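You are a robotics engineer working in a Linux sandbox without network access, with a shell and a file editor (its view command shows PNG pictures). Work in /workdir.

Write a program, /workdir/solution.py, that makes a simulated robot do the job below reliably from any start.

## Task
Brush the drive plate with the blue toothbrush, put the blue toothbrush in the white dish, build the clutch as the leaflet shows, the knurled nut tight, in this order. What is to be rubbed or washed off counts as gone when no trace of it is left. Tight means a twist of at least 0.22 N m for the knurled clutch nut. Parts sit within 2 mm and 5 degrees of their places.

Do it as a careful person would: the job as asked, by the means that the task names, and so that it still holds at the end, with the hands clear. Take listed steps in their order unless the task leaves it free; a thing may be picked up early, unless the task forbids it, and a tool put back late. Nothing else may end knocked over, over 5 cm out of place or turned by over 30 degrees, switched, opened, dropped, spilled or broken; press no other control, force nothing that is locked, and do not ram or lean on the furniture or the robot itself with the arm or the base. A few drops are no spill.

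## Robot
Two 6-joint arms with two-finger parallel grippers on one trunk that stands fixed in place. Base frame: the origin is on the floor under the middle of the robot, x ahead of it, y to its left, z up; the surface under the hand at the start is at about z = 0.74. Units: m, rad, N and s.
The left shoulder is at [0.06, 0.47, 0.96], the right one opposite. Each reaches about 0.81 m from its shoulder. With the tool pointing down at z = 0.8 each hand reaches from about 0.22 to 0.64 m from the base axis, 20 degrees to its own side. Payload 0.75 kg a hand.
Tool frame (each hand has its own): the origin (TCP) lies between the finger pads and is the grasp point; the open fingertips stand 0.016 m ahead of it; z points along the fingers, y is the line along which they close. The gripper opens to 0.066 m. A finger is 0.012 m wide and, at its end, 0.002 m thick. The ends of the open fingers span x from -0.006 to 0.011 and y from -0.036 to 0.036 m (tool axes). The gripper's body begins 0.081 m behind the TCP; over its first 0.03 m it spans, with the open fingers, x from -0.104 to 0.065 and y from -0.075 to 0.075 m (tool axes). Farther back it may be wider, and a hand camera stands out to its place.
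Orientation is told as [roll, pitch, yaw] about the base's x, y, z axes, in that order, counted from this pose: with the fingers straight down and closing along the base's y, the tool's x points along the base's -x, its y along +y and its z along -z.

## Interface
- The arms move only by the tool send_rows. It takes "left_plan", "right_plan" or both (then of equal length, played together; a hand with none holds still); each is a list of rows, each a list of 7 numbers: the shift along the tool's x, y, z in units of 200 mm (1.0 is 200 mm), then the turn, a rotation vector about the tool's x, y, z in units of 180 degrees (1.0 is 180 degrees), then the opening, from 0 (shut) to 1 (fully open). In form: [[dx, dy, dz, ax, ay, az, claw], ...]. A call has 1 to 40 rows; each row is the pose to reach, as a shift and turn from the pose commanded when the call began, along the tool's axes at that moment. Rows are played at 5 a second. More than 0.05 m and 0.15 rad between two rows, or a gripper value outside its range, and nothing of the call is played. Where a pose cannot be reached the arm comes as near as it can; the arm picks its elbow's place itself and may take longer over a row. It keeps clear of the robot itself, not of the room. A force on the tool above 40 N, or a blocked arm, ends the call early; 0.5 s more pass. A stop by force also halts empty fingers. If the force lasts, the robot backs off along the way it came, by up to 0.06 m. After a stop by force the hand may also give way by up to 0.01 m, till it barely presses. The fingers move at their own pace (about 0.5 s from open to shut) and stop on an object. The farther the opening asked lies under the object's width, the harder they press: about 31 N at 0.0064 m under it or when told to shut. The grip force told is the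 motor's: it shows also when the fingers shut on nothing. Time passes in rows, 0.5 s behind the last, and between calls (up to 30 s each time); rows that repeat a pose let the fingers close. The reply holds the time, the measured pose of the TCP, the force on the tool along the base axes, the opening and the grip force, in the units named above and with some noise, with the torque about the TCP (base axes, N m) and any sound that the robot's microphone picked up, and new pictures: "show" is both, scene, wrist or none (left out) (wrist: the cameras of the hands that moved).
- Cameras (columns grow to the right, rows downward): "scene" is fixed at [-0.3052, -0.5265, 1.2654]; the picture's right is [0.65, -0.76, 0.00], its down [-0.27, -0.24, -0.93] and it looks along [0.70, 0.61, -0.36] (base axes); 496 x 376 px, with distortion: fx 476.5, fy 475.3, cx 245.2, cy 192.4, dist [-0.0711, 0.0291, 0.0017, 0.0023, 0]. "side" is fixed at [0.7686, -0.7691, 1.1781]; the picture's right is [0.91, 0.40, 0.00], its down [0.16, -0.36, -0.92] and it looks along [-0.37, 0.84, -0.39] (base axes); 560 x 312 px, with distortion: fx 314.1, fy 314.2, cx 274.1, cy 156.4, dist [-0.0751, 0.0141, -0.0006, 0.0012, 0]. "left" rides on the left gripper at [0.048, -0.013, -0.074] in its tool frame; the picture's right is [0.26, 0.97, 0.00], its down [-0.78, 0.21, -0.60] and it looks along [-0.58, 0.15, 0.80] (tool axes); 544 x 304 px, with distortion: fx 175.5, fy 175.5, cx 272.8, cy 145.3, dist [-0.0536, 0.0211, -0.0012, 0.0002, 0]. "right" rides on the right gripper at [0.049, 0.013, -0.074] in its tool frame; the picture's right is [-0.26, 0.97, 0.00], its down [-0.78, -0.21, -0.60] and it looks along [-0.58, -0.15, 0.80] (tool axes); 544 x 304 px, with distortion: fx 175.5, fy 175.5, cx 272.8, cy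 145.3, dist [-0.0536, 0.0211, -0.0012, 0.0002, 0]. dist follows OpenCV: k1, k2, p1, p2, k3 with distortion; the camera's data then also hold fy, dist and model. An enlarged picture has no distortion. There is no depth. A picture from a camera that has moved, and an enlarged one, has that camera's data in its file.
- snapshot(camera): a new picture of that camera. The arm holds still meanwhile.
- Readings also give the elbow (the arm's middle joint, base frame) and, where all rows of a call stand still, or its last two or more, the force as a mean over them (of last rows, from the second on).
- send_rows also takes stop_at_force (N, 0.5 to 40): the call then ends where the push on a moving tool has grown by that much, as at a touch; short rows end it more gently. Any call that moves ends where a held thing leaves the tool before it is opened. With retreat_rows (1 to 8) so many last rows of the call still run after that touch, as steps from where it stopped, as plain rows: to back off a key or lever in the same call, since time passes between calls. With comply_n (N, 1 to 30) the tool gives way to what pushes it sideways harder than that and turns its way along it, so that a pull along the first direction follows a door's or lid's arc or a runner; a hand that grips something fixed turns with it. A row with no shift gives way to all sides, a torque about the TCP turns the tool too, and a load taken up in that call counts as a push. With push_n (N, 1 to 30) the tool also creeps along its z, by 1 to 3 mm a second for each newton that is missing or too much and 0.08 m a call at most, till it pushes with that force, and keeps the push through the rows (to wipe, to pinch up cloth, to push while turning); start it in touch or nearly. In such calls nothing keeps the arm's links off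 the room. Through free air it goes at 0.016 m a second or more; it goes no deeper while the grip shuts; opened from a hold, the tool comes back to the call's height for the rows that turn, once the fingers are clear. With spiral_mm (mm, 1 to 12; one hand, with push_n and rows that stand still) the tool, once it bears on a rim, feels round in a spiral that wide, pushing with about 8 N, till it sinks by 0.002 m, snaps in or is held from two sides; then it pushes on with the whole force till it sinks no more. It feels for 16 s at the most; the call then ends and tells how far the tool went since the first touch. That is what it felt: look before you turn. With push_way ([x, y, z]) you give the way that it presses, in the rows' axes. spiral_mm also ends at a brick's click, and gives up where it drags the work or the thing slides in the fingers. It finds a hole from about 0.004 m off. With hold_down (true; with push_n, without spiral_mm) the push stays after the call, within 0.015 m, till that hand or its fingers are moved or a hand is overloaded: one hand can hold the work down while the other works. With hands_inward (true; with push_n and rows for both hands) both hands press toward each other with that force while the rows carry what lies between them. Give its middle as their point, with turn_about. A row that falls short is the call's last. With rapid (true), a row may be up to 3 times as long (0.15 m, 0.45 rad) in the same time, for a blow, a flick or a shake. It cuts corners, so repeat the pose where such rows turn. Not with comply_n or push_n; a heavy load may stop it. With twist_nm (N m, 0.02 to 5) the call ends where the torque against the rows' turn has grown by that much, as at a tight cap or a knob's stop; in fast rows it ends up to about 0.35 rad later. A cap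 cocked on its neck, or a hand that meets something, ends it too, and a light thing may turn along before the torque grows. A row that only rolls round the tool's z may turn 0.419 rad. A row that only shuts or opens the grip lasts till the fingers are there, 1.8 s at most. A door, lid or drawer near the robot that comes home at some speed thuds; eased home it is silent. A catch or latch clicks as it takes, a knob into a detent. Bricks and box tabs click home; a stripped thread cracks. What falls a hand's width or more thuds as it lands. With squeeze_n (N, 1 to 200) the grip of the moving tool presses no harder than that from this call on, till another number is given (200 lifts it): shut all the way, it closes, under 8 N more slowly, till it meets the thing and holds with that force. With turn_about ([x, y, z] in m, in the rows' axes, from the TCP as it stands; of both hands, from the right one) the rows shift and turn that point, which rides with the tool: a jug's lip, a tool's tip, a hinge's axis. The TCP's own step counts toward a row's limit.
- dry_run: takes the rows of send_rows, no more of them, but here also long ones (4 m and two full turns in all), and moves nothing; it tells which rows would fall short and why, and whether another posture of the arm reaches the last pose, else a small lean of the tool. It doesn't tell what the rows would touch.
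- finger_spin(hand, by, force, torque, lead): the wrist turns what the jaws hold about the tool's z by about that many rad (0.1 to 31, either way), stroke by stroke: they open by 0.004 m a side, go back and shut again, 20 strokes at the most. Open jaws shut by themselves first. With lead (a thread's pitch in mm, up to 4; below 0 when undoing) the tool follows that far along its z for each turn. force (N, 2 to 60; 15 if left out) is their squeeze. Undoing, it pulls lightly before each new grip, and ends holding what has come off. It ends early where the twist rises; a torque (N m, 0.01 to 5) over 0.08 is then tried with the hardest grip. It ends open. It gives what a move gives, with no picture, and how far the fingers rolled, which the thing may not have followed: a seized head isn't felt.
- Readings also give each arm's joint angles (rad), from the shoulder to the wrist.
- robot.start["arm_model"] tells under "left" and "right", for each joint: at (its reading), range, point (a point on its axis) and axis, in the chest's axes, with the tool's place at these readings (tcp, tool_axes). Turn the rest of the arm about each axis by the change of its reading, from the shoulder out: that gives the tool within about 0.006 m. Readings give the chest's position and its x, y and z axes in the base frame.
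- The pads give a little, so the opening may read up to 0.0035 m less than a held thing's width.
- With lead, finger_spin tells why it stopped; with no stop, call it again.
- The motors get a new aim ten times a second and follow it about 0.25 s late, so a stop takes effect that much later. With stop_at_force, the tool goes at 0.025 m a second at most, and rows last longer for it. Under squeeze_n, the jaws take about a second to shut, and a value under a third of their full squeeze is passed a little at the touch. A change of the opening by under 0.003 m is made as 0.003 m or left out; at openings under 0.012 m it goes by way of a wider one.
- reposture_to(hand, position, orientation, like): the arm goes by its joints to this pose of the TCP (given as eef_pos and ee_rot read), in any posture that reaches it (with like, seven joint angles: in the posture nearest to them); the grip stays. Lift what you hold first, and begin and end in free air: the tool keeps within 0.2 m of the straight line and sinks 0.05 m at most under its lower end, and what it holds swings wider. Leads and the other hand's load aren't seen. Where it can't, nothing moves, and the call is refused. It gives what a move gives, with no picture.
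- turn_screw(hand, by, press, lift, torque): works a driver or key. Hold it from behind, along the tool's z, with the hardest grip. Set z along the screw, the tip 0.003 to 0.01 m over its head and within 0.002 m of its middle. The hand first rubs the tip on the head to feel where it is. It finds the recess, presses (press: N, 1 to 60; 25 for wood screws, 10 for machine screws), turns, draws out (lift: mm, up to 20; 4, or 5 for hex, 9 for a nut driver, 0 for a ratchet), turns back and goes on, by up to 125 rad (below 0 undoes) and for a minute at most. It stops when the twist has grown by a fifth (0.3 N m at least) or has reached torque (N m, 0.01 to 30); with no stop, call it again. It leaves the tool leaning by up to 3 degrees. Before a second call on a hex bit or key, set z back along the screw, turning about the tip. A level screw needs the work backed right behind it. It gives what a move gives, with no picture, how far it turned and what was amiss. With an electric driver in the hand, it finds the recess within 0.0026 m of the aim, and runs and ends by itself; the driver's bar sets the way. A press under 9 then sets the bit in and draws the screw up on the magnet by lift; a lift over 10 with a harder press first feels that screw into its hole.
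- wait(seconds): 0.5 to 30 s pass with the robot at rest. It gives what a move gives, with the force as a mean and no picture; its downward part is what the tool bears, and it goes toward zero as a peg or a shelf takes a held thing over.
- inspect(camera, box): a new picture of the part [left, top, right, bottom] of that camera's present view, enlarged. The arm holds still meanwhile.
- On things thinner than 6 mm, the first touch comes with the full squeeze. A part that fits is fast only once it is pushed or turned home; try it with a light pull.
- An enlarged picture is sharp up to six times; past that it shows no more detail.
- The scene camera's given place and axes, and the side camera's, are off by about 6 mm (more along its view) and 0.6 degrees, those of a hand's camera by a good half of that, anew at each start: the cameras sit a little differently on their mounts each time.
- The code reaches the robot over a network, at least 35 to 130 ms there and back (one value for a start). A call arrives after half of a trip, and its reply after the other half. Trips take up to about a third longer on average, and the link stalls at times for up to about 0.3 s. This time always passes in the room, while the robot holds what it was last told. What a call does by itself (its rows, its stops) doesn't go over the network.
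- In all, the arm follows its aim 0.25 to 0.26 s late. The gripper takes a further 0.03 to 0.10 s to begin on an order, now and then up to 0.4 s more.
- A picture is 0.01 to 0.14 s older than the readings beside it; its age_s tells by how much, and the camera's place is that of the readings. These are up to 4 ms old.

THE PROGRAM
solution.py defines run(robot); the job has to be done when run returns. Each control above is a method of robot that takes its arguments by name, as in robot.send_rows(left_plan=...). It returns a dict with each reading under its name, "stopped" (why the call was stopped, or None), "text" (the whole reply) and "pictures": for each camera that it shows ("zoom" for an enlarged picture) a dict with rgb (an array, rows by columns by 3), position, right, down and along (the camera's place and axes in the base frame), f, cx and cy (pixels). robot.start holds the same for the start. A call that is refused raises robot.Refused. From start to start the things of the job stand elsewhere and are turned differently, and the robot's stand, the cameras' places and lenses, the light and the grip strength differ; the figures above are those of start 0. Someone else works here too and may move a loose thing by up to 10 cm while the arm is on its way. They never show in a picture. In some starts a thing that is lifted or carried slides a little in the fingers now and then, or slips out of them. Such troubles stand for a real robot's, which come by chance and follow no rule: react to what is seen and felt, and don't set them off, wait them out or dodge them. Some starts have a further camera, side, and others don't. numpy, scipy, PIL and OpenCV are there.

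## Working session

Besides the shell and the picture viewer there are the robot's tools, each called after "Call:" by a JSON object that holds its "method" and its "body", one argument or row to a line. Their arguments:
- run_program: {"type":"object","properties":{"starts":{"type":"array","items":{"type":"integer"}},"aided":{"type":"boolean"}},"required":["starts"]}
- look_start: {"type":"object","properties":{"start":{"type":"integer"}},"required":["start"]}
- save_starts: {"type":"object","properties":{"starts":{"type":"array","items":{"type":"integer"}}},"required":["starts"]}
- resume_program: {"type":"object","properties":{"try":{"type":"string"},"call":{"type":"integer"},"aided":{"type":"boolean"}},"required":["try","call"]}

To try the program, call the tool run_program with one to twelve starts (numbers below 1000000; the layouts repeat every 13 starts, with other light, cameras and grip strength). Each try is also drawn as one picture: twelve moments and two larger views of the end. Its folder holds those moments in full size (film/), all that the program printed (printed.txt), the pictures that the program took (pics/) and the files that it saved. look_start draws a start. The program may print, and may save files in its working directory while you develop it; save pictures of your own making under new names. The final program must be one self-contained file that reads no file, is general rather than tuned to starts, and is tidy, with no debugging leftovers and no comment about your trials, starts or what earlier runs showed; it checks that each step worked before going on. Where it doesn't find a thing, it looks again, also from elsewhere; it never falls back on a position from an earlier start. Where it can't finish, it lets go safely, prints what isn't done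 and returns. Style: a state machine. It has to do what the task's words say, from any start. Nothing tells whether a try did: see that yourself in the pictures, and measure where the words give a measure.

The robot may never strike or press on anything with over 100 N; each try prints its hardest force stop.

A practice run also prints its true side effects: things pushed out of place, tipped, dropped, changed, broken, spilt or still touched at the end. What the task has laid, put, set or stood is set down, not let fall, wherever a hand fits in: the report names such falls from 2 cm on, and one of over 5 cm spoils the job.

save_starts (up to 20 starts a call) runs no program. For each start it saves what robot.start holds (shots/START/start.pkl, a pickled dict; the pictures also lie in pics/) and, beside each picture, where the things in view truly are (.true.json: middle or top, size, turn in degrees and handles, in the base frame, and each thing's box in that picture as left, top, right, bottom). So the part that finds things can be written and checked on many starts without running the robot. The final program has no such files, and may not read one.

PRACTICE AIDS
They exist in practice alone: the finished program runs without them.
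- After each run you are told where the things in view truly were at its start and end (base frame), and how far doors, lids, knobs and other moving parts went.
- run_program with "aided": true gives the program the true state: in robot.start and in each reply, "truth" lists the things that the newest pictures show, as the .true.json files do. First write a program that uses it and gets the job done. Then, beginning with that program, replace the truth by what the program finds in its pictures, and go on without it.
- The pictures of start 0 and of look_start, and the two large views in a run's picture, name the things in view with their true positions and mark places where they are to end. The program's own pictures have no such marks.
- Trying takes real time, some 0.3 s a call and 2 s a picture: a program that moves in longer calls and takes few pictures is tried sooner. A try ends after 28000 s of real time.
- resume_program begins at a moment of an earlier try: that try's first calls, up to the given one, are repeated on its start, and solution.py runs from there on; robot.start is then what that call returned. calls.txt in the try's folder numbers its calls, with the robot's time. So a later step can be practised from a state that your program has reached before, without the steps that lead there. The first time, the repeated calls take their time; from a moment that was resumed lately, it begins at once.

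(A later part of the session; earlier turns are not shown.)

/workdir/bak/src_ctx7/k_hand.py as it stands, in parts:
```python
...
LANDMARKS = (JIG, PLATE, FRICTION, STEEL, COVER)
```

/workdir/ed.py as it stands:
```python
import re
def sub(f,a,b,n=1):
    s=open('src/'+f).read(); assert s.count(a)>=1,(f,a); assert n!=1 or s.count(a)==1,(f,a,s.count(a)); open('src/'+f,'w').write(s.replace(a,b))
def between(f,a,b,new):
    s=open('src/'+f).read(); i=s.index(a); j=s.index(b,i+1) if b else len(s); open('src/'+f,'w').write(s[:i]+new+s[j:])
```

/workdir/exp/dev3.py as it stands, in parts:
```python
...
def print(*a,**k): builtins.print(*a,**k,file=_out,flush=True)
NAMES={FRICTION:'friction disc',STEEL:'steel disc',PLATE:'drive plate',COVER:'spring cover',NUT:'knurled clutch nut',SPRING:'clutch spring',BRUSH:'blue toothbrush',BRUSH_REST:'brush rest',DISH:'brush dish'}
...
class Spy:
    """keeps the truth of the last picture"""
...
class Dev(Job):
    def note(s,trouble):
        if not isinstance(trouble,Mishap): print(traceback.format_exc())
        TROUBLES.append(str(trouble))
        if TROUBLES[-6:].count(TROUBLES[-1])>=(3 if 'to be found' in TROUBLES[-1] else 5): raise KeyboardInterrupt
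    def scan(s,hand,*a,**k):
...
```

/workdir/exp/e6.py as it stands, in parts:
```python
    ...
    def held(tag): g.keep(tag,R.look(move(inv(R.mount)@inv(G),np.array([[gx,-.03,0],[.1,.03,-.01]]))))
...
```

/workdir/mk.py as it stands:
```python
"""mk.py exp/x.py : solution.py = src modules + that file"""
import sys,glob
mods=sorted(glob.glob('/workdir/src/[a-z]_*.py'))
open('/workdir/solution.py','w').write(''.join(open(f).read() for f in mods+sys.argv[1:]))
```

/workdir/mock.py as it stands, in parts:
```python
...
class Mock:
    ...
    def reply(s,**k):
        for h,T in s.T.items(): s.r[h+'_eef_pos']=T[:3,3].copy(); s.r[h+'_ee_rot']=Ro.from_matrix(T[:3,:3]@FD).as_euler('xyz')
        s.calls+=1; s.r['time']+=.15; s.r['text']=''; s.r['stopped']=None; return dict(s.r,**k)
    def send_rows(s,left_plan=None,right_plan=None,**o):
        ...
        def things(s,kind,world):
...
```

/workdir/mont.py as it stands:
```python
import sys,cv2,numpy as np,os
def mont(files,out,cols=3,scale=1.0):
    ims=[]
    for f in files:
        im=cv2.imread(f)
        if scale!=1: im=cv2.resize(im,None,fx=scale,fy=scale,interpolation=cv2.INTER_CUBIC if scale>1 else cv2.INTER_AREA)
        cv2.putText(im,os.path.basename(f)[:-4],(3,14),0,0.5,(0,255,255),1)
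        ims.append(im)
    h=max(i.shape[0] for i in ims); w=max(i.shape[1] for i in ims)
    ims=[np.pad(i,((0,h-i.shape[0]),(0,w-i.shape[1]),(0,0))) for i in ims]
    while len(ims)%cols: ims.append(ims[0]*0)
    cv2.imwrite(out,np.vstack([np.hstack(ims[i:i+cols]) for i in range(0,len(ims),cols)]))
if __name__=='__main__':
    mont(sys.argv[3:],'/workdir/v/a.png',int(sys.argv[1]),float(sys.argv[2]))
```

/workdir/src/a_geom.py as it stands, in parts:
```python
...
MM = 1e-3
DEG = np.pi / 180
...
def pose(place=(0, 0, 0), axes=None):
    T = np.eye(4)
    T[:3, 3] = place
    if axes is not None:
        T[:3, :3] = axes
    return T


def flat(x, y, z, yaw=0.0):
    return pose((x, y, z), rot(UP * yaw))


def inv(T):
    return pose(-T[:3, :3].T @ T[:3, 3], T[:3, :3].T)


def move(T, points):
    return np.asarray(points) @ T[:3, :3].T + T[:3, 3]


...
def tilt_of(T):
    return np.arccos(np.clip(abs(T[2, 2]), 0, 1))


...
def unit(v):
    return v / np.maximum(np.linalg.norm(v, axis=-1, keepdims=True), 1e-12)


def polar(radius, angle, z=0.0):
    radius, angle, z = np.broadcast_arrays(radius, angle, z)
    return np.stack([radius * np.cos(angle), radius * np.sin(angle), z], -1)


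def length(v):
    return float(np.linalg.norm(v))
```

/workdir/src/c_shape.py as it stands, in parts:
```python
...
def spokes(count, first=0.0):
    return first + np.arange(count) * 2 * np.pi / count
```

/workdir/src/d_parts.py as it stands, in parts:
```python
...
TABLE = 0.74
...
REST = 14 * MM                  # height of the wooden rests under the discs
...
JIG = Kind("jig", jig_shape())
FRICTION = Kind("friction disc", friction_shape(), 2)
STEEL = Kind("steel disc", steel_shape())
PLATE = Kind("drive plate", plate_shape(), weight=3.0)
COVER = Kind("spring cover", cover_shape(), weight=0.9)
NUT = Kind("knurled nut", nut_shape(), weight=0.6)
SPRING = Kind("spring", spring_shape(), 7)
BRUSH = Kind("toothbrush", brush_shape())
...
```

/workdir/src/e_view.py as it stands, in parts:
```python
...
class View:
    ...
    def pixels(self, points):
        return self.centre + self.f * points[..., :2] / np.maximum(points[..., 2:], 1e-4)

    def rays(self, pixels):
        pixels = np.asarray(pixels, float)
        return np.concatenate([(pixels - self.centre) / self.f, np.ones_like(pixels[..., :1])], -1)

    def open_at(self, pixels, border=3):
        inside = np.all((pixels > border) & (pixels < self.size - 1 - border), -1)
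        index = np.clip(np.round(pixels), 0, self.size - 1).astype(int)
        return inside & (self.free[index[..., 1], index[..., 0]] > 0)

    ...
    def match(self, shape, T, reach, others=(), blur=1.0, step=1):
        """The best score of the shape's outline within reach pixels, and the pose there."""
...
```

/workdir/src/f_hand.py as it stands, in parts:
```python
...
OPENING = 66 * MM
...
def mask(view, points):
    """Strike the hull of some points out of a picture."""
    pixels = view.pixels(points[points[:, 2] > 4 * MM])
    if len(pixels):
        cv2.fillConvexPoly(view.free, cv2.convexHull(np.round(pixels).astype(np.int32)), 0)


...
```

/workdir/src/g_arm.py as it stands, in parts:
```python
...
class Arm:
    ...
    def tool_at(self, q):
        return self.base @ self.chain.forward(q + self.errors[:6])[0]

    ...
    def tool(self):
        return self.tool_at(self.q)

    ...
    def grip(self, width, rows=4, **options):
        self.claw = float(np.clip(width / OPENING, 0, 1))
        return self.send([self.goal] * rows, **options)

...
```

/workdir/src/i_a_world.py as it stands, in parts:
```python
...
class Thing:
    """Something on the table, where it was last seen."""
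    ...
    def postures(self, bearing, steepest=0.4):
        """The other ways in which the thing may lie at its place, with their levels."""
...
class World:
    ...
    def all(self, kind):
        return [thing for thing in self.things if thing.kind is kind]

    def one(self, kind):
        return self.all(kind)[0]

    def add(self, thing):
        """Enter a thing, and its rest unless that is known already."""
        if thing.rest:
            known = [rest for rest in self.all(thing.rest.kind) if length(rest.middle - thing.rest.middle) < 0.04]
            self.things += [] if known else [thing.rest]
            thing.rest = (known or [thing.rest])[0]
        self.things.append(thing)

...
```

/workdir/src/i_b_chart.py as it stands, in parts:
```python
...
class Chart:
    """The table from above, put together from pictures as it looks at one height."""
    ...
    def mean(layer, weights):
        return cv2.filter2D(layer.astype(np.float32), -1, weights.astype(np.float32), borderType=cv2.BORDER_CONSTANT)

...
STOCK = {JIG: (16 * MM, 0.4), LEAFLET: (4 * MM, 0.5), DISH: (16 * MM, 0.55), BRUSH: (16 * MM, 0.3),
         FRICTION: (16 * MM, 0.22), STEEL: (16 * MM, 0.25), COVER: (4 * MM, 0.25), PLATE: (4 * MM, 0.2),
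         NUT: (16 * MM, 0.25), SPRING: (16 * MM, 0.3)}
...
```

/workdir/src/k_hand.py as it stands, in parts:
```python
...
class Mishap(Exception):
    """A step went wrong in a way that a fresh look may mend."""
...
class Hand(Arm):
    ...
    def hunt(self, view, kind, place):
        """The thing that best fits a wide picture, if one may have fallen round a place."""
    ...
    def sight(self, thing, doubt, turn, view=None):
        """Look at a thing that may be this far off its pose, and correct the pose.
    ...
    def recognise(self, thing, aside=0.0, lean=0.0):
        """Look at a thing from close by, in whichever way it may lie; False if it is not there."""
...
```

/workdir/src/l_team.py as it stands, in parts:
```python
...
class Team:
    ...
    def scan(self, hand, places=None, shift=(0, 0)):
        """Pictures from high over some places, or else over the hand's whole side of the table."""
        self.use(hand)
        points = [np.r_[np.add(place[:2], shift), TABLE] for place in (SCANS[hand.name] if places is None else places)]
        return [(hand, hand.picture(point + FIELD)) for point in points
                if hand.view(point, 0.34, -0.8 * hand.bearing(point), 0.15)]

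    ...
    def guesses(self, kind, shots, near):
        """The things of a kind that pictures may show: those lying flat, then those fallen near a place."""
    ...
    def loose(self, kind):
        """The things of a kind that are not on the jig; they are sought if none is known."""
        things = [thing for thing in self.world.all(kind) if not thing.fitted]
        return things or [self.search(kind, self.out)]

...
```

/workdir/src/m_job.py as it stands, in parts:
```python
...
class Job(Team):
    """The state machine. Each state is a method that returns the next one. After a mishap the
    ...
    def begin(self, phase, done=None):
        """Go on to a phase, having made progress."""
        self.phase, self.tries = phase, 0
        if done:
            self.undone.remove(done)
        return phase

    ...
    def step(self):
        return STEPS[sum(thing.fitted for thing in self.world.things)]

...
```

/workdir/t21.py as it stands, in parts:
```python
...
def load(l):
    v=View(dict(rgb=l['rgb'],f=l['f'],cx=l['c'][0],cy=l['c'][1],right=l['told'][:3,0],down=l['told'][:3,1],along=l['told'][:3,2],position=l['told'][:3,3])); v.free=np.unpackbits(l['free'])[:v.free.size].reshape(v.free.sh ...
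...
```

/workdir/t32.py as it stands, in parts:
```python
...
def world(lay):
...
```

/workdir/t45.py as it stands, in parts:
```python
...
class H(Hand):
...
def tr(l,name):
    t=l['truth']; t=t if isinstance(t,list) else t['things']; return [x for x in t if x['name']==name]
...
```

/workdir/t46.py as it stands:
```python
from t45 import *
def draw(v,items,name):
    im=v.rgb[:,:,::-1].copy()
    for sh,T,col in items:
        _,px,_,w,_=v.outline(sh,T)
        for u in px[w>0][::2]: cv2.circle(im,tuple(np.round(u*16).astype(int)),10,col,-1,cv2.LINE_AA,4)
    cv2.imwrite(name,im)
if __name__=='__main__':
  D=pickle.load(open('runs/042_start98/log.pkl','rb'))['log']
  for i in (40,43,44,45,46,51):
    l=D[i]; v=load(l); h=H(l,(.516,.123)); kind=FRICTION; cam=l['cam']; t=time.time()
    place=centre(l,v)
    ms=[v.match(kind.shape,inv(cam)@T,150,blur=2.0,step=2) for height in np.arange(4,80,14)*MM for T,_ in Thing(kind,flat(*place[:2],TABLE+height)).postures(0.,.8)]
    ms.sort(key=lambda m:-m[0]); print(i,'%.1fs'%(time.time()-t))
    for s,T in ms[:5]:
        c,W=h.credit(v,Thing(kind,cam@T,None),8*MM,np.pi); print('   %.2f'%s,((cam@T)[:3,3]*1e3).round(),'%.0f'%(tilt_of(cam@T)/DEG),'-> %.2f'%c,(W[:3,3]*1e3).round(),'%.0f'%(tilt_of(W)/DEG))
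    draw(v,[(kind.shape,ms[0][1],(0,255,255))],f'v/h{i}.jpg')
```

View /workdir/v/a.png

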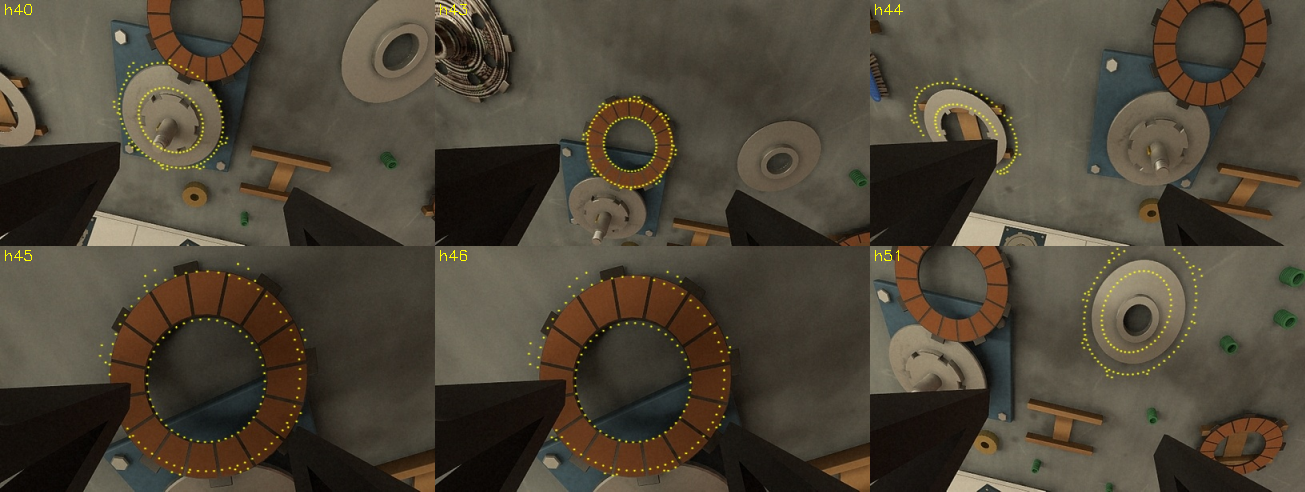

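```bash
cd /workdir && cat > e1.py <<'E'
from ed import *
between('k_hand.py','    def hunt(self','    def sight(self','''    def hunt(self, view, kind):
        """The thing that best fits a wide picture, in whichever way it may have fallen."""
        camera = self.camera(view)
        for other in self.world.all(kind):
            if not other.fitted:
                mask(view, move(inv(camera), other.points))
        ray = camera[:3, :3] @ view.rays(view.size * [0.5, 0.4])
        middles = [camera[:3, 3] + ray * (TABLE + z - camera[2, 3]) / ray[2] for z in np.arange(4, 80, 14) * MM]
        matches = [view.match(kind.shape, inv(camera) @ T, 150, blur=2.0, step=2)
                   for middle in middles for T, _ in Thing(kind, pose(middle)).postures(0.0, 1.0)]
        tried = []
        for _, T in sorted(matches, key=lambda match: -match[0]):
            if len(tried) < 12 and sum(length(unit(T[:3, 3]) - unit(other[:3, 3])) < 0.08 for other in tried) < 4:
                tried.append(T)
        credit, T = max((self.credit(view, Thing(kind, camera @ T, None), 8 * MM, np.pi) for T in tried),
                        key=lambda found: found[0])
        return [Thing(kind, T, None)] if credit > 0.6 else []

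''')
between('l_team.py','    def guesses(self','    def loose(self','''    def guesses(self, kind, shots):
        """The things of a kind that pictures may show: those lying flat, then those that lean."""
        for height in {STOCK[kind][0], 4 * MM}:
            for thing in Chart(shots, height).things(kind, self.world)[:2]:
                thing.level = None if kind is BRUSH else thing.level
                yield thing
        for hand, view in shots if kind in LANDMARKS else []:
            yield from hand.hunt(view, kind)

    def search(self, kind, hand, near=None):
        """Look for a thing round a place, and then all over the table."""
        other = self.right if hand is self.left else self.left
        rounds = [] if near is None else [(hand, [near]), (hand, near + polar(0.1, spokes(4)))]
        for scanner, places in rounds + [(hand, None), (other, None)]:
            for thing in self.guesses(kind, self.scan(scanner, places)):
                self.world.add(thing)
                if scanner.recognise(thing):
                    return thing
                self.world.things.remove(thing)
        raise Mishap(f"no {kind.name} is to be found")

''')
E
python3 e1.py; cat > t47.py <<'E'
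from t45 import *
for run,idx,jig,kind,others in (('042_start98',range(40,56),(.516,.123),FRICTION,[(.547,.502)]),('042_start98',range(40,56),(.516,.123),STEEL,[]),('042_start98',range(40,56),(.516,.123),COVER,[]),('042_start98',range(40,56),(.516,.123),PLATE,[]),('031_start43',range(71,90),(.47,.17),FRICTION,[]),('032_start64',range(79,95),(.521,.224),FRICTION,[])):
    D=pickle.load(open(f'runs/{run}/log.pkl','rb'))['log']; print(run,kind.name)
    for i in idx:
        l=D[i]; v=load(l); h=H(l,jig); t=time.time(); h.world.things+=[Thing(kind,flat(*p,TABLE+REST)) for p in others]
        if l['tag']!='survey': continue
        f=h.hunt(v,kind); ts=tr(l,NAMES[kind]); s=''
        vis=[t_ for t_ in ts if v.open_at(v.pixels(move(inv(l['cam']),polar(.04,spokes(16))+t_['centre']))).mean()>.6]
        if f:
            t_=min(ts,key=lambda t:length(f[0].middle-t['centre']),default=None); s='found %s tilt %.0f/%s'%(((f[0].middle-t_['centre'])*1e3).round(),tilt_of(f[0].T)/DEG,t_['tilt']) if t_ else 'found?? %s'%f[0].middle
        print('  ',i,'visible',len(vis),s,'%.1fs'%(time.time()-t))
E
python3 t47.py
```

```text
042_start98 friction disc
   40 visible 1 found [-11.   8.  25.] tilt 19/28 3.1s
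   41 visible 0  2.5s
   42 visible 0  2.6s
   43 visible 1 found [-5.  5.  0.] tilt 34/28 2.4s
   44 visible 1  2.8s
   47 visible 0  2.4s
   48 visible 0  1.8s
   49 visible 0  2.0s
   50 visible 0  2.4s
   51 visible 1  2.8s
   52 visible 0 found [-52.  27.  54.] tilt 12/28 2.5s
   53 visible 0  2.4s
   54 visible 1  2.0s
   55 visible 0  2.1s
042_start98 steel disc
   40 visible 0 found [-47. 230.  34.] tilt 54/0 3.5s
   41 visible 0  2.8s
   42 visible 0 found [-130.  427.  -25.] tilt 16/0 3.2s
   43 visible 0  3.5s
   44 visible 0 found [-43. 225.  38.] tilt 2/0 3.2s
   47 visible 0  3.1s
   48 visible 0  2.6s
   49 visible 0  2.9s
   50 visible 0  3.2s
   51 visible 0  3.1s
   52 visible 0 found [-294.  362.   -2.] tilt 76/0 2.5s
   53 visible 0 found [-210.   63.    2.] tilt 60/0 3.0s
   54 visible 1 found [-163.   60.  -10.] tilt 68/0 3.0s
   55 visible 0 found [109.  59.  35.] tilt 46/0 3.0s
042_start98 spring cover
   40 visible 1  1.5s
   41 visible 0  1.4s
   42 visible 1 found [-4.  4.  1.] tilt 1/0 1.4s
   43 visible 1  1.8s
   44 visible 0 found [ 192. -310.   77.] tilt 40/0 1.7s
   47 visible 0  1.4s
   48 visible 0  1.5s
   49 visible 0  1.9s
   50 visible 0  1.8s
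   51 visible 1 found [-4.  4.  0.] tilt 0/0 1.4s
   52 visible 1  1.3s
   53 visible 0 found [ -88. -356.   33.] tilt 9/0 1.4s
   54 visible 0 found [ -39. -381.   -6.] tilt 67/0 1.5s
   55 visible 0  1.3s
042_start98 drive plate
   40 visible 0  6.2s
   41 visible 0 found [316. 169.  58.] tilt 54/0 6.2s
   42 visible 0  7.0s
   43 visible 0  7.4s
   44 visible 0 found [252.  63.  96.] tilt 45/0 7.0s
   47 visible 0 found [-82. 499. -15.] tilt 75/0 5.5s
   48 visible 0  5.4s
   49 visible 0  5.3s
   50 visible 0 found [351. 276.  24.] tilt 57/0 4.9s
   51 visible 0 found [188. 315.  19.] tilt 58/0 7.0s
   52 visible 0  4.6s
   53 visible 1  6.2s
   54 visible 0  5.7s
   55 visible 0 found [271. 110.  87.] tilt 47/0 4.5s
031_start43 friction disc
   72 visible 2 found [ 3. -3.  1.] tilt 13/12 2.4s
   76 visible 2 found [ 3. -3.  0.] tilt 12/12 2.5s
   78 visible 0 found [-5. -7. 45.] tilt 31/12 2.3s
   79 visible 1  2.6s
   80 visible 1  2.3s
   81 visible 2 found [ 2. -4.  3.] tilt 13/12 2.3s
   83 visible 1  2.3s
   84 visible 1 found [-3. -0. 10.] tilt 14/12 2.2s
   85 visible 0  2.2s
   86 visible 0  2.5s
   87 visible 2 found [ 4. -3.  1.] tilt 1/0 2.4s
   88 visible 1  2.3s
   89 visible 0  2.3s
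032_start64 friction disc
   80 visible 2 found [1. 6. 1.] tilt 11/11 2.5s
   81 visible 1  2.5s
   82 visible 2 found [-1.  5.  2.] tilt 1/0 2.8s
   83 visible 1 found [-2.  6.  1.] tilt 70/11 2.4s
   84 visible 1 found [1. 5. 2.] tilt 10/11 2.5s
   85 visible 0  2.5s
   86 visible 0 found [-22.  21.  34.] tilt 7/0 2.3s
   87 visible 0  2.6s
   88 visible 1  2.6s
   89 visible 2 found [ 1.  6. -0.] tilt 11/11 2.8s
   90 visible 0  2.4s
   91 visible 0  2.5s
   92 visible 0  2.4s
   93 visible 0  2.2s
   94 visible 0  2.3s
```

```bash
cd /workdir && cat > e1.py <<'E'
from ed import *
between('k_hand.py','    def hunt(self','    def sight(self','''    def hunt(self, view, kind):
        """The things that best fit a wide picture, in whichever way they may have fallen, with their credits."""
        camera = self.camera(view)
        for other in self.world.all(kind):
            if not other.fitted:
                mask(view, move(inv(camera), other.points))
        matches, tried = [], []
        for across, z in product((0.25, 0.5, 0.75), np.arange(4, 80, 14) * MM):
            ray = unit(camera[:3, :3] @ view.rays(view.size * [across, 0.35]))
            middle = camera[:3, 3] + ray * (TABLE + z - camera[2, 3]) / ray[2]
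            matches += [view.match(kind.shape, inv(camera) @ T, 110, blur=2.0, step=2)
                        for T, _ in Thing(kind, pose(middle)).postures(0.0, 1.0) if T[:3, 2] @ ray < -0.55]
        for _, T in sorted(matches, key=lambda match: -match[0]):
            if len(tried) < 12 and sum(length(unit(T[:3, 3]) - unit(other[:3, 3])) < 0.08 for other in tried) < 3:
                tried.append(T)
        credit, T = max(self.credit(view, Thing(kind, camera @ T, None), 8 * MM, np.pi) for T in tried)
        return [Thing(kind, T, None)] if credit > 0.65 else []

'''.replace('''credit, T = max(self.credit(view, Thing(kind, camera @ T, None), 8 * MM, np.pi) for T in tried)''','''credit, T = max((self.credit(view, Thing(kind, camera @ T, None), 8 * MM, np.pi) for T in tried),
                        key=lambda found: found[0])
        self.c = credit''').replace("The things that best fit a wide picture, in whichever way they may have fallen, with their credits.","The thing that best fits a wide picture, in whichever way it may have fallen."))
E
python3 e1.py; sed -i "s/print('  ',i,'visible',len(vis),s,/print('  ',i,'visible',len(vis),s,'c%.2f'%h.c,/" t47.py; python3 t47.py | grep -vE 'visible 0  c'
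```

```text
042_start98 friction disc
   40 visible 1 found [-8.  6.  9.] tilt 16/28 c0.80 2.8s
   43 visible 1  c0.44 2.9s
   44 visible 1 found [-4.  5.  1.] tilt 28/28 c1.00 2.9s
   51 visible 1  c0.63 3.3s
   54 visible 1 found [-4.  5. -0.] tilt 28/28 c1.00 2.7s
042_start98 steel disc
   40 visible 0 found [-44. 229.  38.] tilt 2/0 c0.68 3.7s
   42 visible 0 found [-127.  428.  -36.] tilt 22/0 c0.66 4.0s
   43 visible 0 found [-210.   79.   16.] tilt 7/0 c0.87 3.9s
   44 visible 0 found [-8. 10. 10.] tilt 3/0 c0.91 3.7s
   53 visible 0 found [-211.   62.   16.] tilt 15/0 c0.90 3.9s
   54 visible 1 found [-173.   59.  -20.] tilt 51/0 c0.74 4.2s
   55 visible 0 found [-6.  6.  3.] tilt 1/0 c0.83 3.3s
042_start98 spring cover
   40 visible 1 found [-3.  4.  2.] tilt 1/0 c0.97 2.0s
   42 visible 1 found [-4.  4. -0.] tilt 0/0 c0.98 2.4s
   43 visible 1 found [ -86. -337.   31.] tilt 9/0 c0.84 2.3s
   51 visible 1 found [-4.  4.  1.] tilt 1/0 c0.98 2.0s
   52 visible 1  c0.47 2.0s
   53 visible 0 found [ -89. -354.   32.] tilt 14/0 c0.87 2.3s
   54 visible 0 found [ -47. -357.   -4.] tilt 48/0 c0.75 2.1s
042_start98 drive plate
   53 visible 1  c0.43 6.5s
031_start43 friction disc
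   72 visible 2 found [ 2. -3.  1.] tilt 13/12 c0.99 2.6s
   76 visible 2 found [ 3. -3.  1.] tilt 12/12 c0.98 2.6s
   78 visible 0 found [ 11.  -3. -19.] tilt 40/12 c0.68 2.6s
   79 visible 1 found [ 4. -4. -0.] tilt 12/12 c0.98 2.7s
   80 visible 1 found [-10.   8.  23.] tilt 5/0 c0.85 2.7s
   81 visible 2 found [ 2. -4.  3.] tilt 13/12 c0.98 2.9s
   83 visible 1  c0.25 2.4s
   84 visible 1 found [ 2. -3.  1.] tilt 12/12 c0.98 2.5s
   87 visible 2 found [ 4. -4.  1.] tilt 1/0 c0.97 2.9s
   88 visible 1  c0.00 2.7s
032_start64 friction disc
   80 visible 2 found [2. 6. 0.] tilt 11/11 c0.99 2.7s
   81 visible 1 found [-0.  3.  4.] tilt 1/0 c0.95 2.7s
   82 visible 2 found [ 2.  5. -1.] tilt 12/11 c0.98 2.7s
   83 visible 1  c0.00 2.8s
   84 visible 1  c0.35 2.8s
   88 visible 1  c0.54 2.6s
   89 visible 2  c0.56 2.5s
```

```bash
cd /workdir && cat > t48.py <<'E'
from t46 import *
for run,i,jig in(('042_start98',43,(.516,.123)),('032_start64',89,(.521,.224)),('032_start64',84,(.521,.224)),('031_start43',83,(.47,.17)),('042_start98',51,(.516,.123)),('032_start64',88,(.521,.224))):
    D=pickle.load(open(f'runs/{run}/log.pkl','rb'))['log']
    l=D[i]; v=view=load(l); h=H(l,jig); kind=FRICTION; camera=cam=l['cam']; matches=[]
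    for across, z in product((0.25, 0.5, 0.75), np.arange(4, 80, 14) * MM):
            ray = unit(camera[:3, :3] @ view.rays(view.size * [across, 0.35]))
            middle = camera[:3, 3] + ray * (TABLE + z - camera[2, 3]) / ray[2]
            matches += [(*view.match(kind.shape, inv(camera) @ T, 110, blur=2.0, step=2),across,z)
                        for T, _ in Thing(kind, pose(middle)).postures(0.0, 1.0) if T[:3, 2] @ ray < -0.55]
    matches.sort(key=lambda m:-m[0]); print(run,i,len(matches),[(np.round(np.array(t['centre'])*1e3),t['tilt']) for t in tr(l,'friction disc')])
    for s,T,a,z in matches[:6]:
        c,W=h.credit(v,Thing(kind,cam@T,None),8*MM,np.pi); print('   %.2f'%s,a,z,((cam@T)[:3,3]*1e3).round(),'%.0f'%(tilt_of(cam@T)/DEG),'-> %.2f'%c,(W[:3,3]*1e3).round(),'%.0f'%(tilt_of(W)/DEG))
    draw(v,[(kind.shape,matches[0][1],(0,255,255))],f'v/h{i}.jpg')
E
python3 t48.py;  python3 mont.py 3 0.8 v/h43.jpg v/h89.jpg v/h84.jpg v/h83.jpg v/h51.jpg v/h88.jpg
```

```text
042_start98 43 966 [(array([432., 142., 767.]), 28), (array([551., 500., 756.]), 0)]
   0.26 0.25 0.004 [440. 142. 738.] 55 -> 0.33 [444. 149. 745.] 52
   0.26 0.25 0.004 [441. 141. 738.] 31 -> 0.41 [432. 137. 744.] 31
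   0.25 0.25 0.004 [440. 142. 738.] 48 -> 0.44 [437. 152. 748.] 38
   0.23 0.25 0.018000000000000002 [433. 144. 752.] 58 -> 0.42 [440. 150. 754.] 56
   0.23 0.5 0.004 [427. 147. 768.] 15 -> 0.46 [426. 144. 755.] 15
   0.23 0.5 0.004 [424. 148. 767.] 56 -> 0.85 [427. 146. 767.] 36
032_start64 89 960 [(array([573., 418., 756.]), 0), (array([503., 222., 794.]), 11)]
   0.32 0.25 0.004 [528. 221. 750.] 25 -> 0.00 [531. 215. 751.] 26
   0.30 0.5 0.004 [516. 223. 776.] 4 -> 0.56 [506. 227. 780.] 1
   0.29 0.25 0.004 [527. 218. 750.] 42 -> 0.41 [513. 216. 757.] 48
   0.29 0.5 0.004 [513. 225. 774.] 59 -> 0.56 [509. 225. 786.] 59
   0.28 0.25 0.004 [527. 220. 749.] 54 -> 0.53 [511. 214. 750.] 59
   0.28 0.25 0.004 [528. 219. 750.] 17 -> 0.38 [515. 217. 755.] 18
032_start64 84 960 [(array([573., 418., 756.]), 0), (array([503., 222., 794.]), 11)]
   0.24 0.75 0.004 [515. 236. 769.] 15 -> 0.21 [518. 238. 771.] 7
   0.24 0.75 0.004 [516. 235. 769.] 58 -> 0.24 [512. 221. 766.] 60
   0.22 0.75 0.004 [514. 236. 769.] 58 -> 0.35 [523. 231. 769.] 53
   0.22 0.75 0.004 [518. 235. 771.] 3 -> 0.62 [510. 236. 772.] 10
   0.21 0.75 0.004 [518. 233. 770.] 56 -> 0.71 [510. 235. 773.] 46
   0.21 0.5 0.004 [531.  42. 783.] 19 -> 0.00 [537.  38. 774.] 8
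031_start43 83 924 [(array([489., 344., 756.]), 0), (array([547., 491., 753.]), 12)]
   0.08 0.5 0.004 [196. 605. 739.] 63 -> 0.00 [189. 601. 739.] 64
   0.08 0.75 0.004 [199. 659. 736.] 53 -> 0.24 [194. 662. 737.] 53
   0.08 0.75 0.004 [195. 673. 743.] 53 -> 0.22 [193. 682. 739.] 57
   0.08 0.75 0.004 [196. 611. 719.] 57 -> 0.00 [192. 607. 719.] 57
   0.08 0.75 0.018000000000000002 [198. 654. 751.] 53 -> 0.22 [192. 657. 752.] 53
   0.08 0.75 0.046 [198. 574. 759.] 52 -> 0.00 [196. 570. 760.] 57
042_start98 51 966 [(array([432., 142., 767.]), 28), (array([551., 500., 756.]), 0)]
   0.25 0.25 0.06 [421. 162. 798.] 19 -> 0.63 [421. 151. 782.] 17
   0.25 0.25 0.06 [422. 162. 798.] 10 -> 0.56 [419. 153. 788.] 13
   0.24 0.25 0.074 [418. 169. 812.] 17 -> 0.53 [414. 164. 803.] 17
   0.24 0.25 0.046 [426. 156. 784.] 32 -> 0.74 [424. 148. 774.] 29
   0.23 0.25 0.06 [422. 163. 797.] 29 -> 0.66 [422. 156. 782.] 27
   0.23 0.25 0.06 [422. 163. 798.] 46 -> 0.59 [418. 155. 790.] 45
032_start64 88 954 [(array([573., 418., 756.]), 0), (array([503., 222., 794.]), 11)]
   0.26 0.75 0.046 [566. 401. 798.] 13 -> 0.48 [566. 408. 790.] 13
   0.24 0.75 0.046 [566. 401. 798.] 5 -> 0.54 [564. 408. 786.] 8
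   0.24 0.75 0.046 [566. 399. 797.] 62 -> 0.46 [562. 406. 792.] 63
   0.24 0.75 0.032 [570. 406. 784.] 5 -> 0.59 [568. 414. 775.] 6
   0.23 0.75 0.032 [570. 407. 784.] 12 -> 0.53 [572. 411. 773.] 11
   0.23 0.75 0.018000000000000002 [573. 413. 770.] 7 -> 0.95 [573. 422. 756.] 0
```

View /workdir/v/a.png

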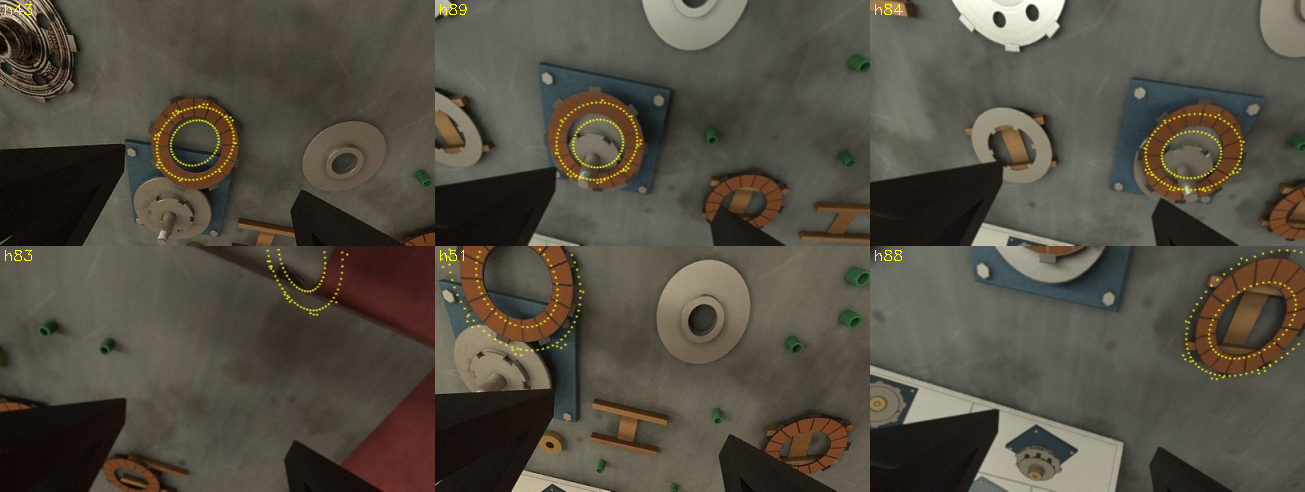

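```bash
cd /workdir && cat > e1.py <<'E'
from ed import *
between('k_hand.py','    def hunt(self','    def sight(self','''    def hunt(self, view, kind):
        """The poses, with their credits, in which a wide picture may show a fallen thing.
        The likely directions are found first, and then how the thing would lie in each."""
        camera = self.camera(view)
        for other in self.world.all(kind):
            if not other.fitted:
                mask(view, move(inv(camera), other.points))

        def matches(rays, reach):
            middles = [(ray, camera[:3, 3] + ray * (TABLE + z - camera[2, 3]) / ray[2])
                       for ray in unit(rays @ camera[:3, :3].T) for z in np.arange(0, 85, 12) * MM]
            found = [view.match(kind.shape, inv(camera) @ T, reach, blur=2.0, step=2) for ray, middle in middles
                     for T, _ in Thing(kind, pose(middle)).postures(0.0, 1.0) if T[:3, 2] @ ray < -0.55]
            return [T for _, T in sorted(found, key=lambda match: -match[0])]

        rays, found = [], []
        for T in matches(view.rays(view.size * [[0.25, 0.35], [0.5, 0.45], [0.75, 0.35]]), 110):
            if len(rays) < 3 and all(length(unit(T[:3, 3]) - ray) > 0.1 for ray in rays):
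                rays.append(unit(T[:3, 3]))
        for ray in rays:
            found += sorted((self.credit(view, Thing(kind, camera @ T, None), 8 * MM, np.pi)
                             for T in matches(ray[None], 24)[:4]), key=lambda fit: -fit[0])[:1]
        return found

''')
sub('l_team.py','''        for hand, view in shots if kind in LANDMARKS else []:
            yield from hand.hunt(view, kind)
''','''        fits = [fit for hand, view in shots if kind in LANDMARKS for fit in hand.hunt(view, kind)]
        for credit, T in sorted(fits, key=lambda fit: -fit[0])[:4]:
            if credit > 0.65:
                yield Thing(kind, T, None)
''')
E
python3 e1.py; cat > t47.py <<'E'
from t45 import *
for run,idx,jig,kind,others in (('042_start98',range(40,56),(.516,.123),FRICTION,[(.547,.502)]),('042_start98',range(40,56),(.516,.123),STEEL,[]),('042_start98',range(40,56),(.516,.123),COVER,[]),('031_start43',range(71,90),(.47,.17),FRICTION,[]),('032_start64',range(79,95),(.521,.224),FRICTION,[])):
    D=pickle.load(open(f'runs/{run}/log.pkl','rb'))['log']; print(run,kind.name)
    for i in idx:
        l=D[i]; v=load(l); h=H(l,jig); t=time.time(); h.world.things+=[Thing(kind,flat(*p,TABLE+REST)) for p in others]
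        if l['tag']!='survey': continue
        ts=tr(l,NAMES[kind]); s=''
        vis=[t_ for t_ in ts if v.open_at(v.pixels(move(inv(l['cam']),polar(.04,spokes(16))+t_['centre']))).mean()>.6]
        for c,T in h.hunt(v,kind):
            if c>.65:
                m=Thing(kind,T).middle; t_=min(ts,key=lambda t:length(m-t['centre']),default=None); s+=' | %.2f %s tilt %.0f/%s'%(c,((m-t_['centre'])*1e3).round(),tilt_of(T)/DEG,t_['tilt']) if t_ else ' | ?? %s'%m
        if vis or s: print('  ',i,'visible',len(vis),s,'%.1fs'%(time.time()-t))
E
python3 t47.py
```

```text
042_start98 friction disc
   40 visible 1  | 1.00 [-4.  5. -0.] tilt 29/28 4.4s
   42 visible 1  4.4s
   43 visible 1  | 0.99 [-4.  4. -1.] tilt 28/28 4.5s
   44 visible 1  | 1.00 [-4.  5. -0.] tilt 28/28 4.0s
   47 visible 1  3.7s
   48 visible 1  3.0s
   51 visible 2  | 0.99 [-4.  5. -1.] tilt 28/28 4.0s
   52 visible 0  | 0.89 [  5.   1. -12.] tilt 40/28 3.8s
   54 visible 1  | 1.00 [-3.  5. -1.] tilt 28/28 4.0s
042_start98 steel disc
   40 visible 0  | 0.81 [-49. 231.  35.] tilt 50/0 5.4s
   42 visible 0  | 0.67 [-43. 231.  41.] tilt 5/0 | 0.65 [-133.  426.  -14.] tilt 17/0 5.1s
   43 visible 0  | 0.93 [-205.   65.   -2.] tilt 1/0 | 0.76 [-48. 228.  39.] tilt 1/0 5.3s
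   44 visible 0  | 0.80 [-43. 225.  37.] tilt 3/0 | 1.00 [-5.  4. -0.] tilt 0/0 5.1s
   51 visible 0  | 0.67 [-47. 235.  42.] tilt 2/0 5.4s
   52 visible 0  | 0.68 [-112.  428.  -33.] tilt 1/0 4.9s
   53 visible 0  | 0.96 [-208.   60.    1.] tilt 4/0 5.7s
   54 visible 1  | 0.99 [-3.  3. -3.] tilt 1/0 | 0.71 [-173.   57.  -15.] tilt 53/0 5.7s
   55 visible 0  | 0.68 [198.  52.  15.] tilt 49/0 | 0.84 [-1. -0. -8.] tilt 2/0 4.7s
042_start98 spring cover
   40 visible 1  | 0.97 [-3.  5. -0.] tilt 0/0 4.8s
   42 visible 1  | 0.97 [-4.  4. -0.] tilt 0/0 3.7s
   43 visible 1  | 0.84 [ -73. -357.    1.] tilt 9/0 | 0.98 [-3.  4. -0.] tilt 0/0 3.6s
   51 visible 1  | 0.98 [-4.  4. -0.] tilt 0/0 4.0s
   52 visible 1  | 0.95 [-3.  4. -1.] tilt 0/0 3.7s
   53 visible 0  | 0.88 [ -97. -356.   40.] tilt 8/0 | 0.72 [ -90. -344.    4.] tilt 40/0 3.7s
   55 visible 0  | 0.67 [ 132. -425.   -3.] tilt 10/0 3.2s
031_start43 friction disc
   72 visible 2  | 0.98 [ 5. -4. -3.] tilt 2/0 | 1.00 [ 3. -3.  1.] tilt 13/12 4.3s
   76 visible 2  | 0.98 [ 3. -3.  0.] tilt 12/12 | 0.97 [ 6. -6. -5.] tilt 2/0 4.5s
   78 visible 0  | 0.95 [ 4. -3. -0.] tilt 12/12 | 0.95 [ 3. -4.  3.] tilt 14/12 4.1s
   79 visible 1  | 0.98 [ 4. -4. -0.] tilt 12/12 4.2s
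   80 visible 1  | 0.96 [ 4. -3. -2.] tilt 12/12 | 0.96 [ 6. -5. -4.] tilt 1/0 3.5s
   81 visible 2  | 0.96 [ 4. -4. -0.] tilt 1/0 | 0.98 [ 4. -3. -0.] tilt 13/12 4.3s
   83 visible 1  3.9s
   84 visible 1  | 0.99 [ 4. -3. -1.] tilt 12/12 | 0.77 [ 15.  -4. -18.] tilt 10/12 3.5s
   87 visible 2  | 0.97 [ 4. -3.  0.] tilt 0/0 3.9s
   88 visible 1  3.7s
032_start64 friction disc
   80 visible 2  | 1.00 [2. 6. 0.] tilt 11/11 4.2s
   81 visible 1  | 0.98 [ 1.  6. -1.] tilt 1/0 4.4s
   82 visible 2  | 0.98 [ 2.  5. -1.] tilt 12/11 | 0.98 [ 1.  5. -1.] tilt 0/0 4.4s
   83 visible 1  4.3s
   84 visible 1  | 0.97 [2. 5. 1.] tilt 10/11 3.6s
   86 visible 0  | 0.95 [-0.  5.  2.] tilt 2/0 3.5s
   88 visible 1  | 0.95 [ 1.  5. -1.] tilt 1/0 3.9s
   89 visible 2  | 0.98 [ 2.  6. -0.] tilt 11/11 | 0.96 [ 1.  6. -1.] tilt 1/0 3.9s
```

```bash
cd /workdir && cat > e1.py <<'E'
from ed import *
sub('l_team.py','if credit > 0.65:','if credit > 0.8:')
E
python3 e1.py; cat > exp/drop2.py <<'E'
# ---- injected drops of discs and cover on the way to the jig, no brushing, no springs
import os
RNG=np.random.default_rng(int.from_bytes(os.urandom(4),'little'))
DROPS={FRICTION:[.8,5],STEEL:[.8,4],PLATE:[0,0],SPRING:[0,0],COVER:[0,0],NUT:[0,0],BRUSH:[0,0]}
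def _send_rows(s,**k):
    if getattr(s,'opening',None):
        plan=k.get('left_plan') or k['right_plan']
        for row in plan[-4:]: row[6]=s.opening
        s.opening=None
    return s.r.send_rows(**k)
Spy.send_rows=_send_rows
PlainHand=Hand
class Hand(PlainHand):
    fuse=None
    def burden(s,w):
        super().burden(w); s.fuse=None
        if s.held and DROPS[s.held.kind][1]>0 and RNG.random()<DROPS[s.held.kind][0]: s.fuse=RNG.uniform(.025,.11) if RNG.random()<.7 else -1
    def send(s,route,learn=None,**o):
        if s.held and s.fuse is not None and len(route)>5 and sys._getframe(1).f_code.co_name=='travel':
            jig=s.world.one(JIG).T[:2,3]; d=np.array([length((s.tool_at(q)@inv(s.grasp))[:2,3]-jig) for q in route])
            k=int(RNG.integers(2,len(route)-2)) if s.fuse<0 or d.min()>s.fuse else int(np.argmax(d<s.fuse))
            if s.fuse>0 and d.min()<s.fuse and k>0:
                w=(d[k-1]-s.fuse)/(d[k-1]-d[k]); last=route[k-1]+w*(route[k]-route[k-1]); part=list(route[:k])+[last]*4
            else: part=list(route[:k+1])+[route[k]]*3
            kind=s.held.kind; s.fuse=None; DROPS[kind][1]-=1
            if len(part)>30: super().send(part[:-8]); part=part[-8:]
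            s.robot.opening=(s.width+7*MM)/OPENING; super().send(part); s.grip(0); print('  DROP',kind.name,np.round(((s.tool@inv(s.grasp))[:3,3]-np.r_[jig,TABLE])*1e3),'w%.1f'%(s.width*1e3))
            return s.width>.5*s.hold.width
        return super().send(route,learn,**o)
Dev.brush=lambda s:s.begin(s.build)
Job.PATIENCE=200
_build=Job.build
Dev.build=lambda s:s.begin(s.finish) if s.step[0] is PLATE or max(h.reply['time'] for h in s.hands)>1900 else _build(s)
Dev.clear_jig=lambda s:(setattr(s,'cleared',True),s.begin(s.build))[1]
E
sed -i "s/>=(3 if 'to be found' in TROUBLES\[-1\] else 5)/>=(2 if 'to be found' in TROUBLES[-1] else 5) and 'slipped' not in TROUBLES[-1]/" exp/dev3.py
cp -r src bak/src_ctx19a; python3 mk.py exp/dev3.py exp/drop2.py && timeout 300 python3 mock.py 7; tail -5 /tmp/mock/7/out.txt; grep -c DROP /tmp/mock/7/out.txt
```

```text
7 time 406 calls 156 pics 56 Not done: brush the drive plate; put the toothbrush in the dish; build the clutch; tighten the nut.
  disc [-0.06  0.13 -1.1 ] yaw -0.0 dip 3.1 [0.1 0.2 0.3]
== check_seat t=394 cpu 9 
  -1 sight friction disc 0.90 1000 [-0.  0.  0.  0.  0.  0.]  
== finish t=394 cpu 9 
Not done: brush the drive plate; put the toothbrush in the dish; build the clutch; tighten the nut.
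3
```

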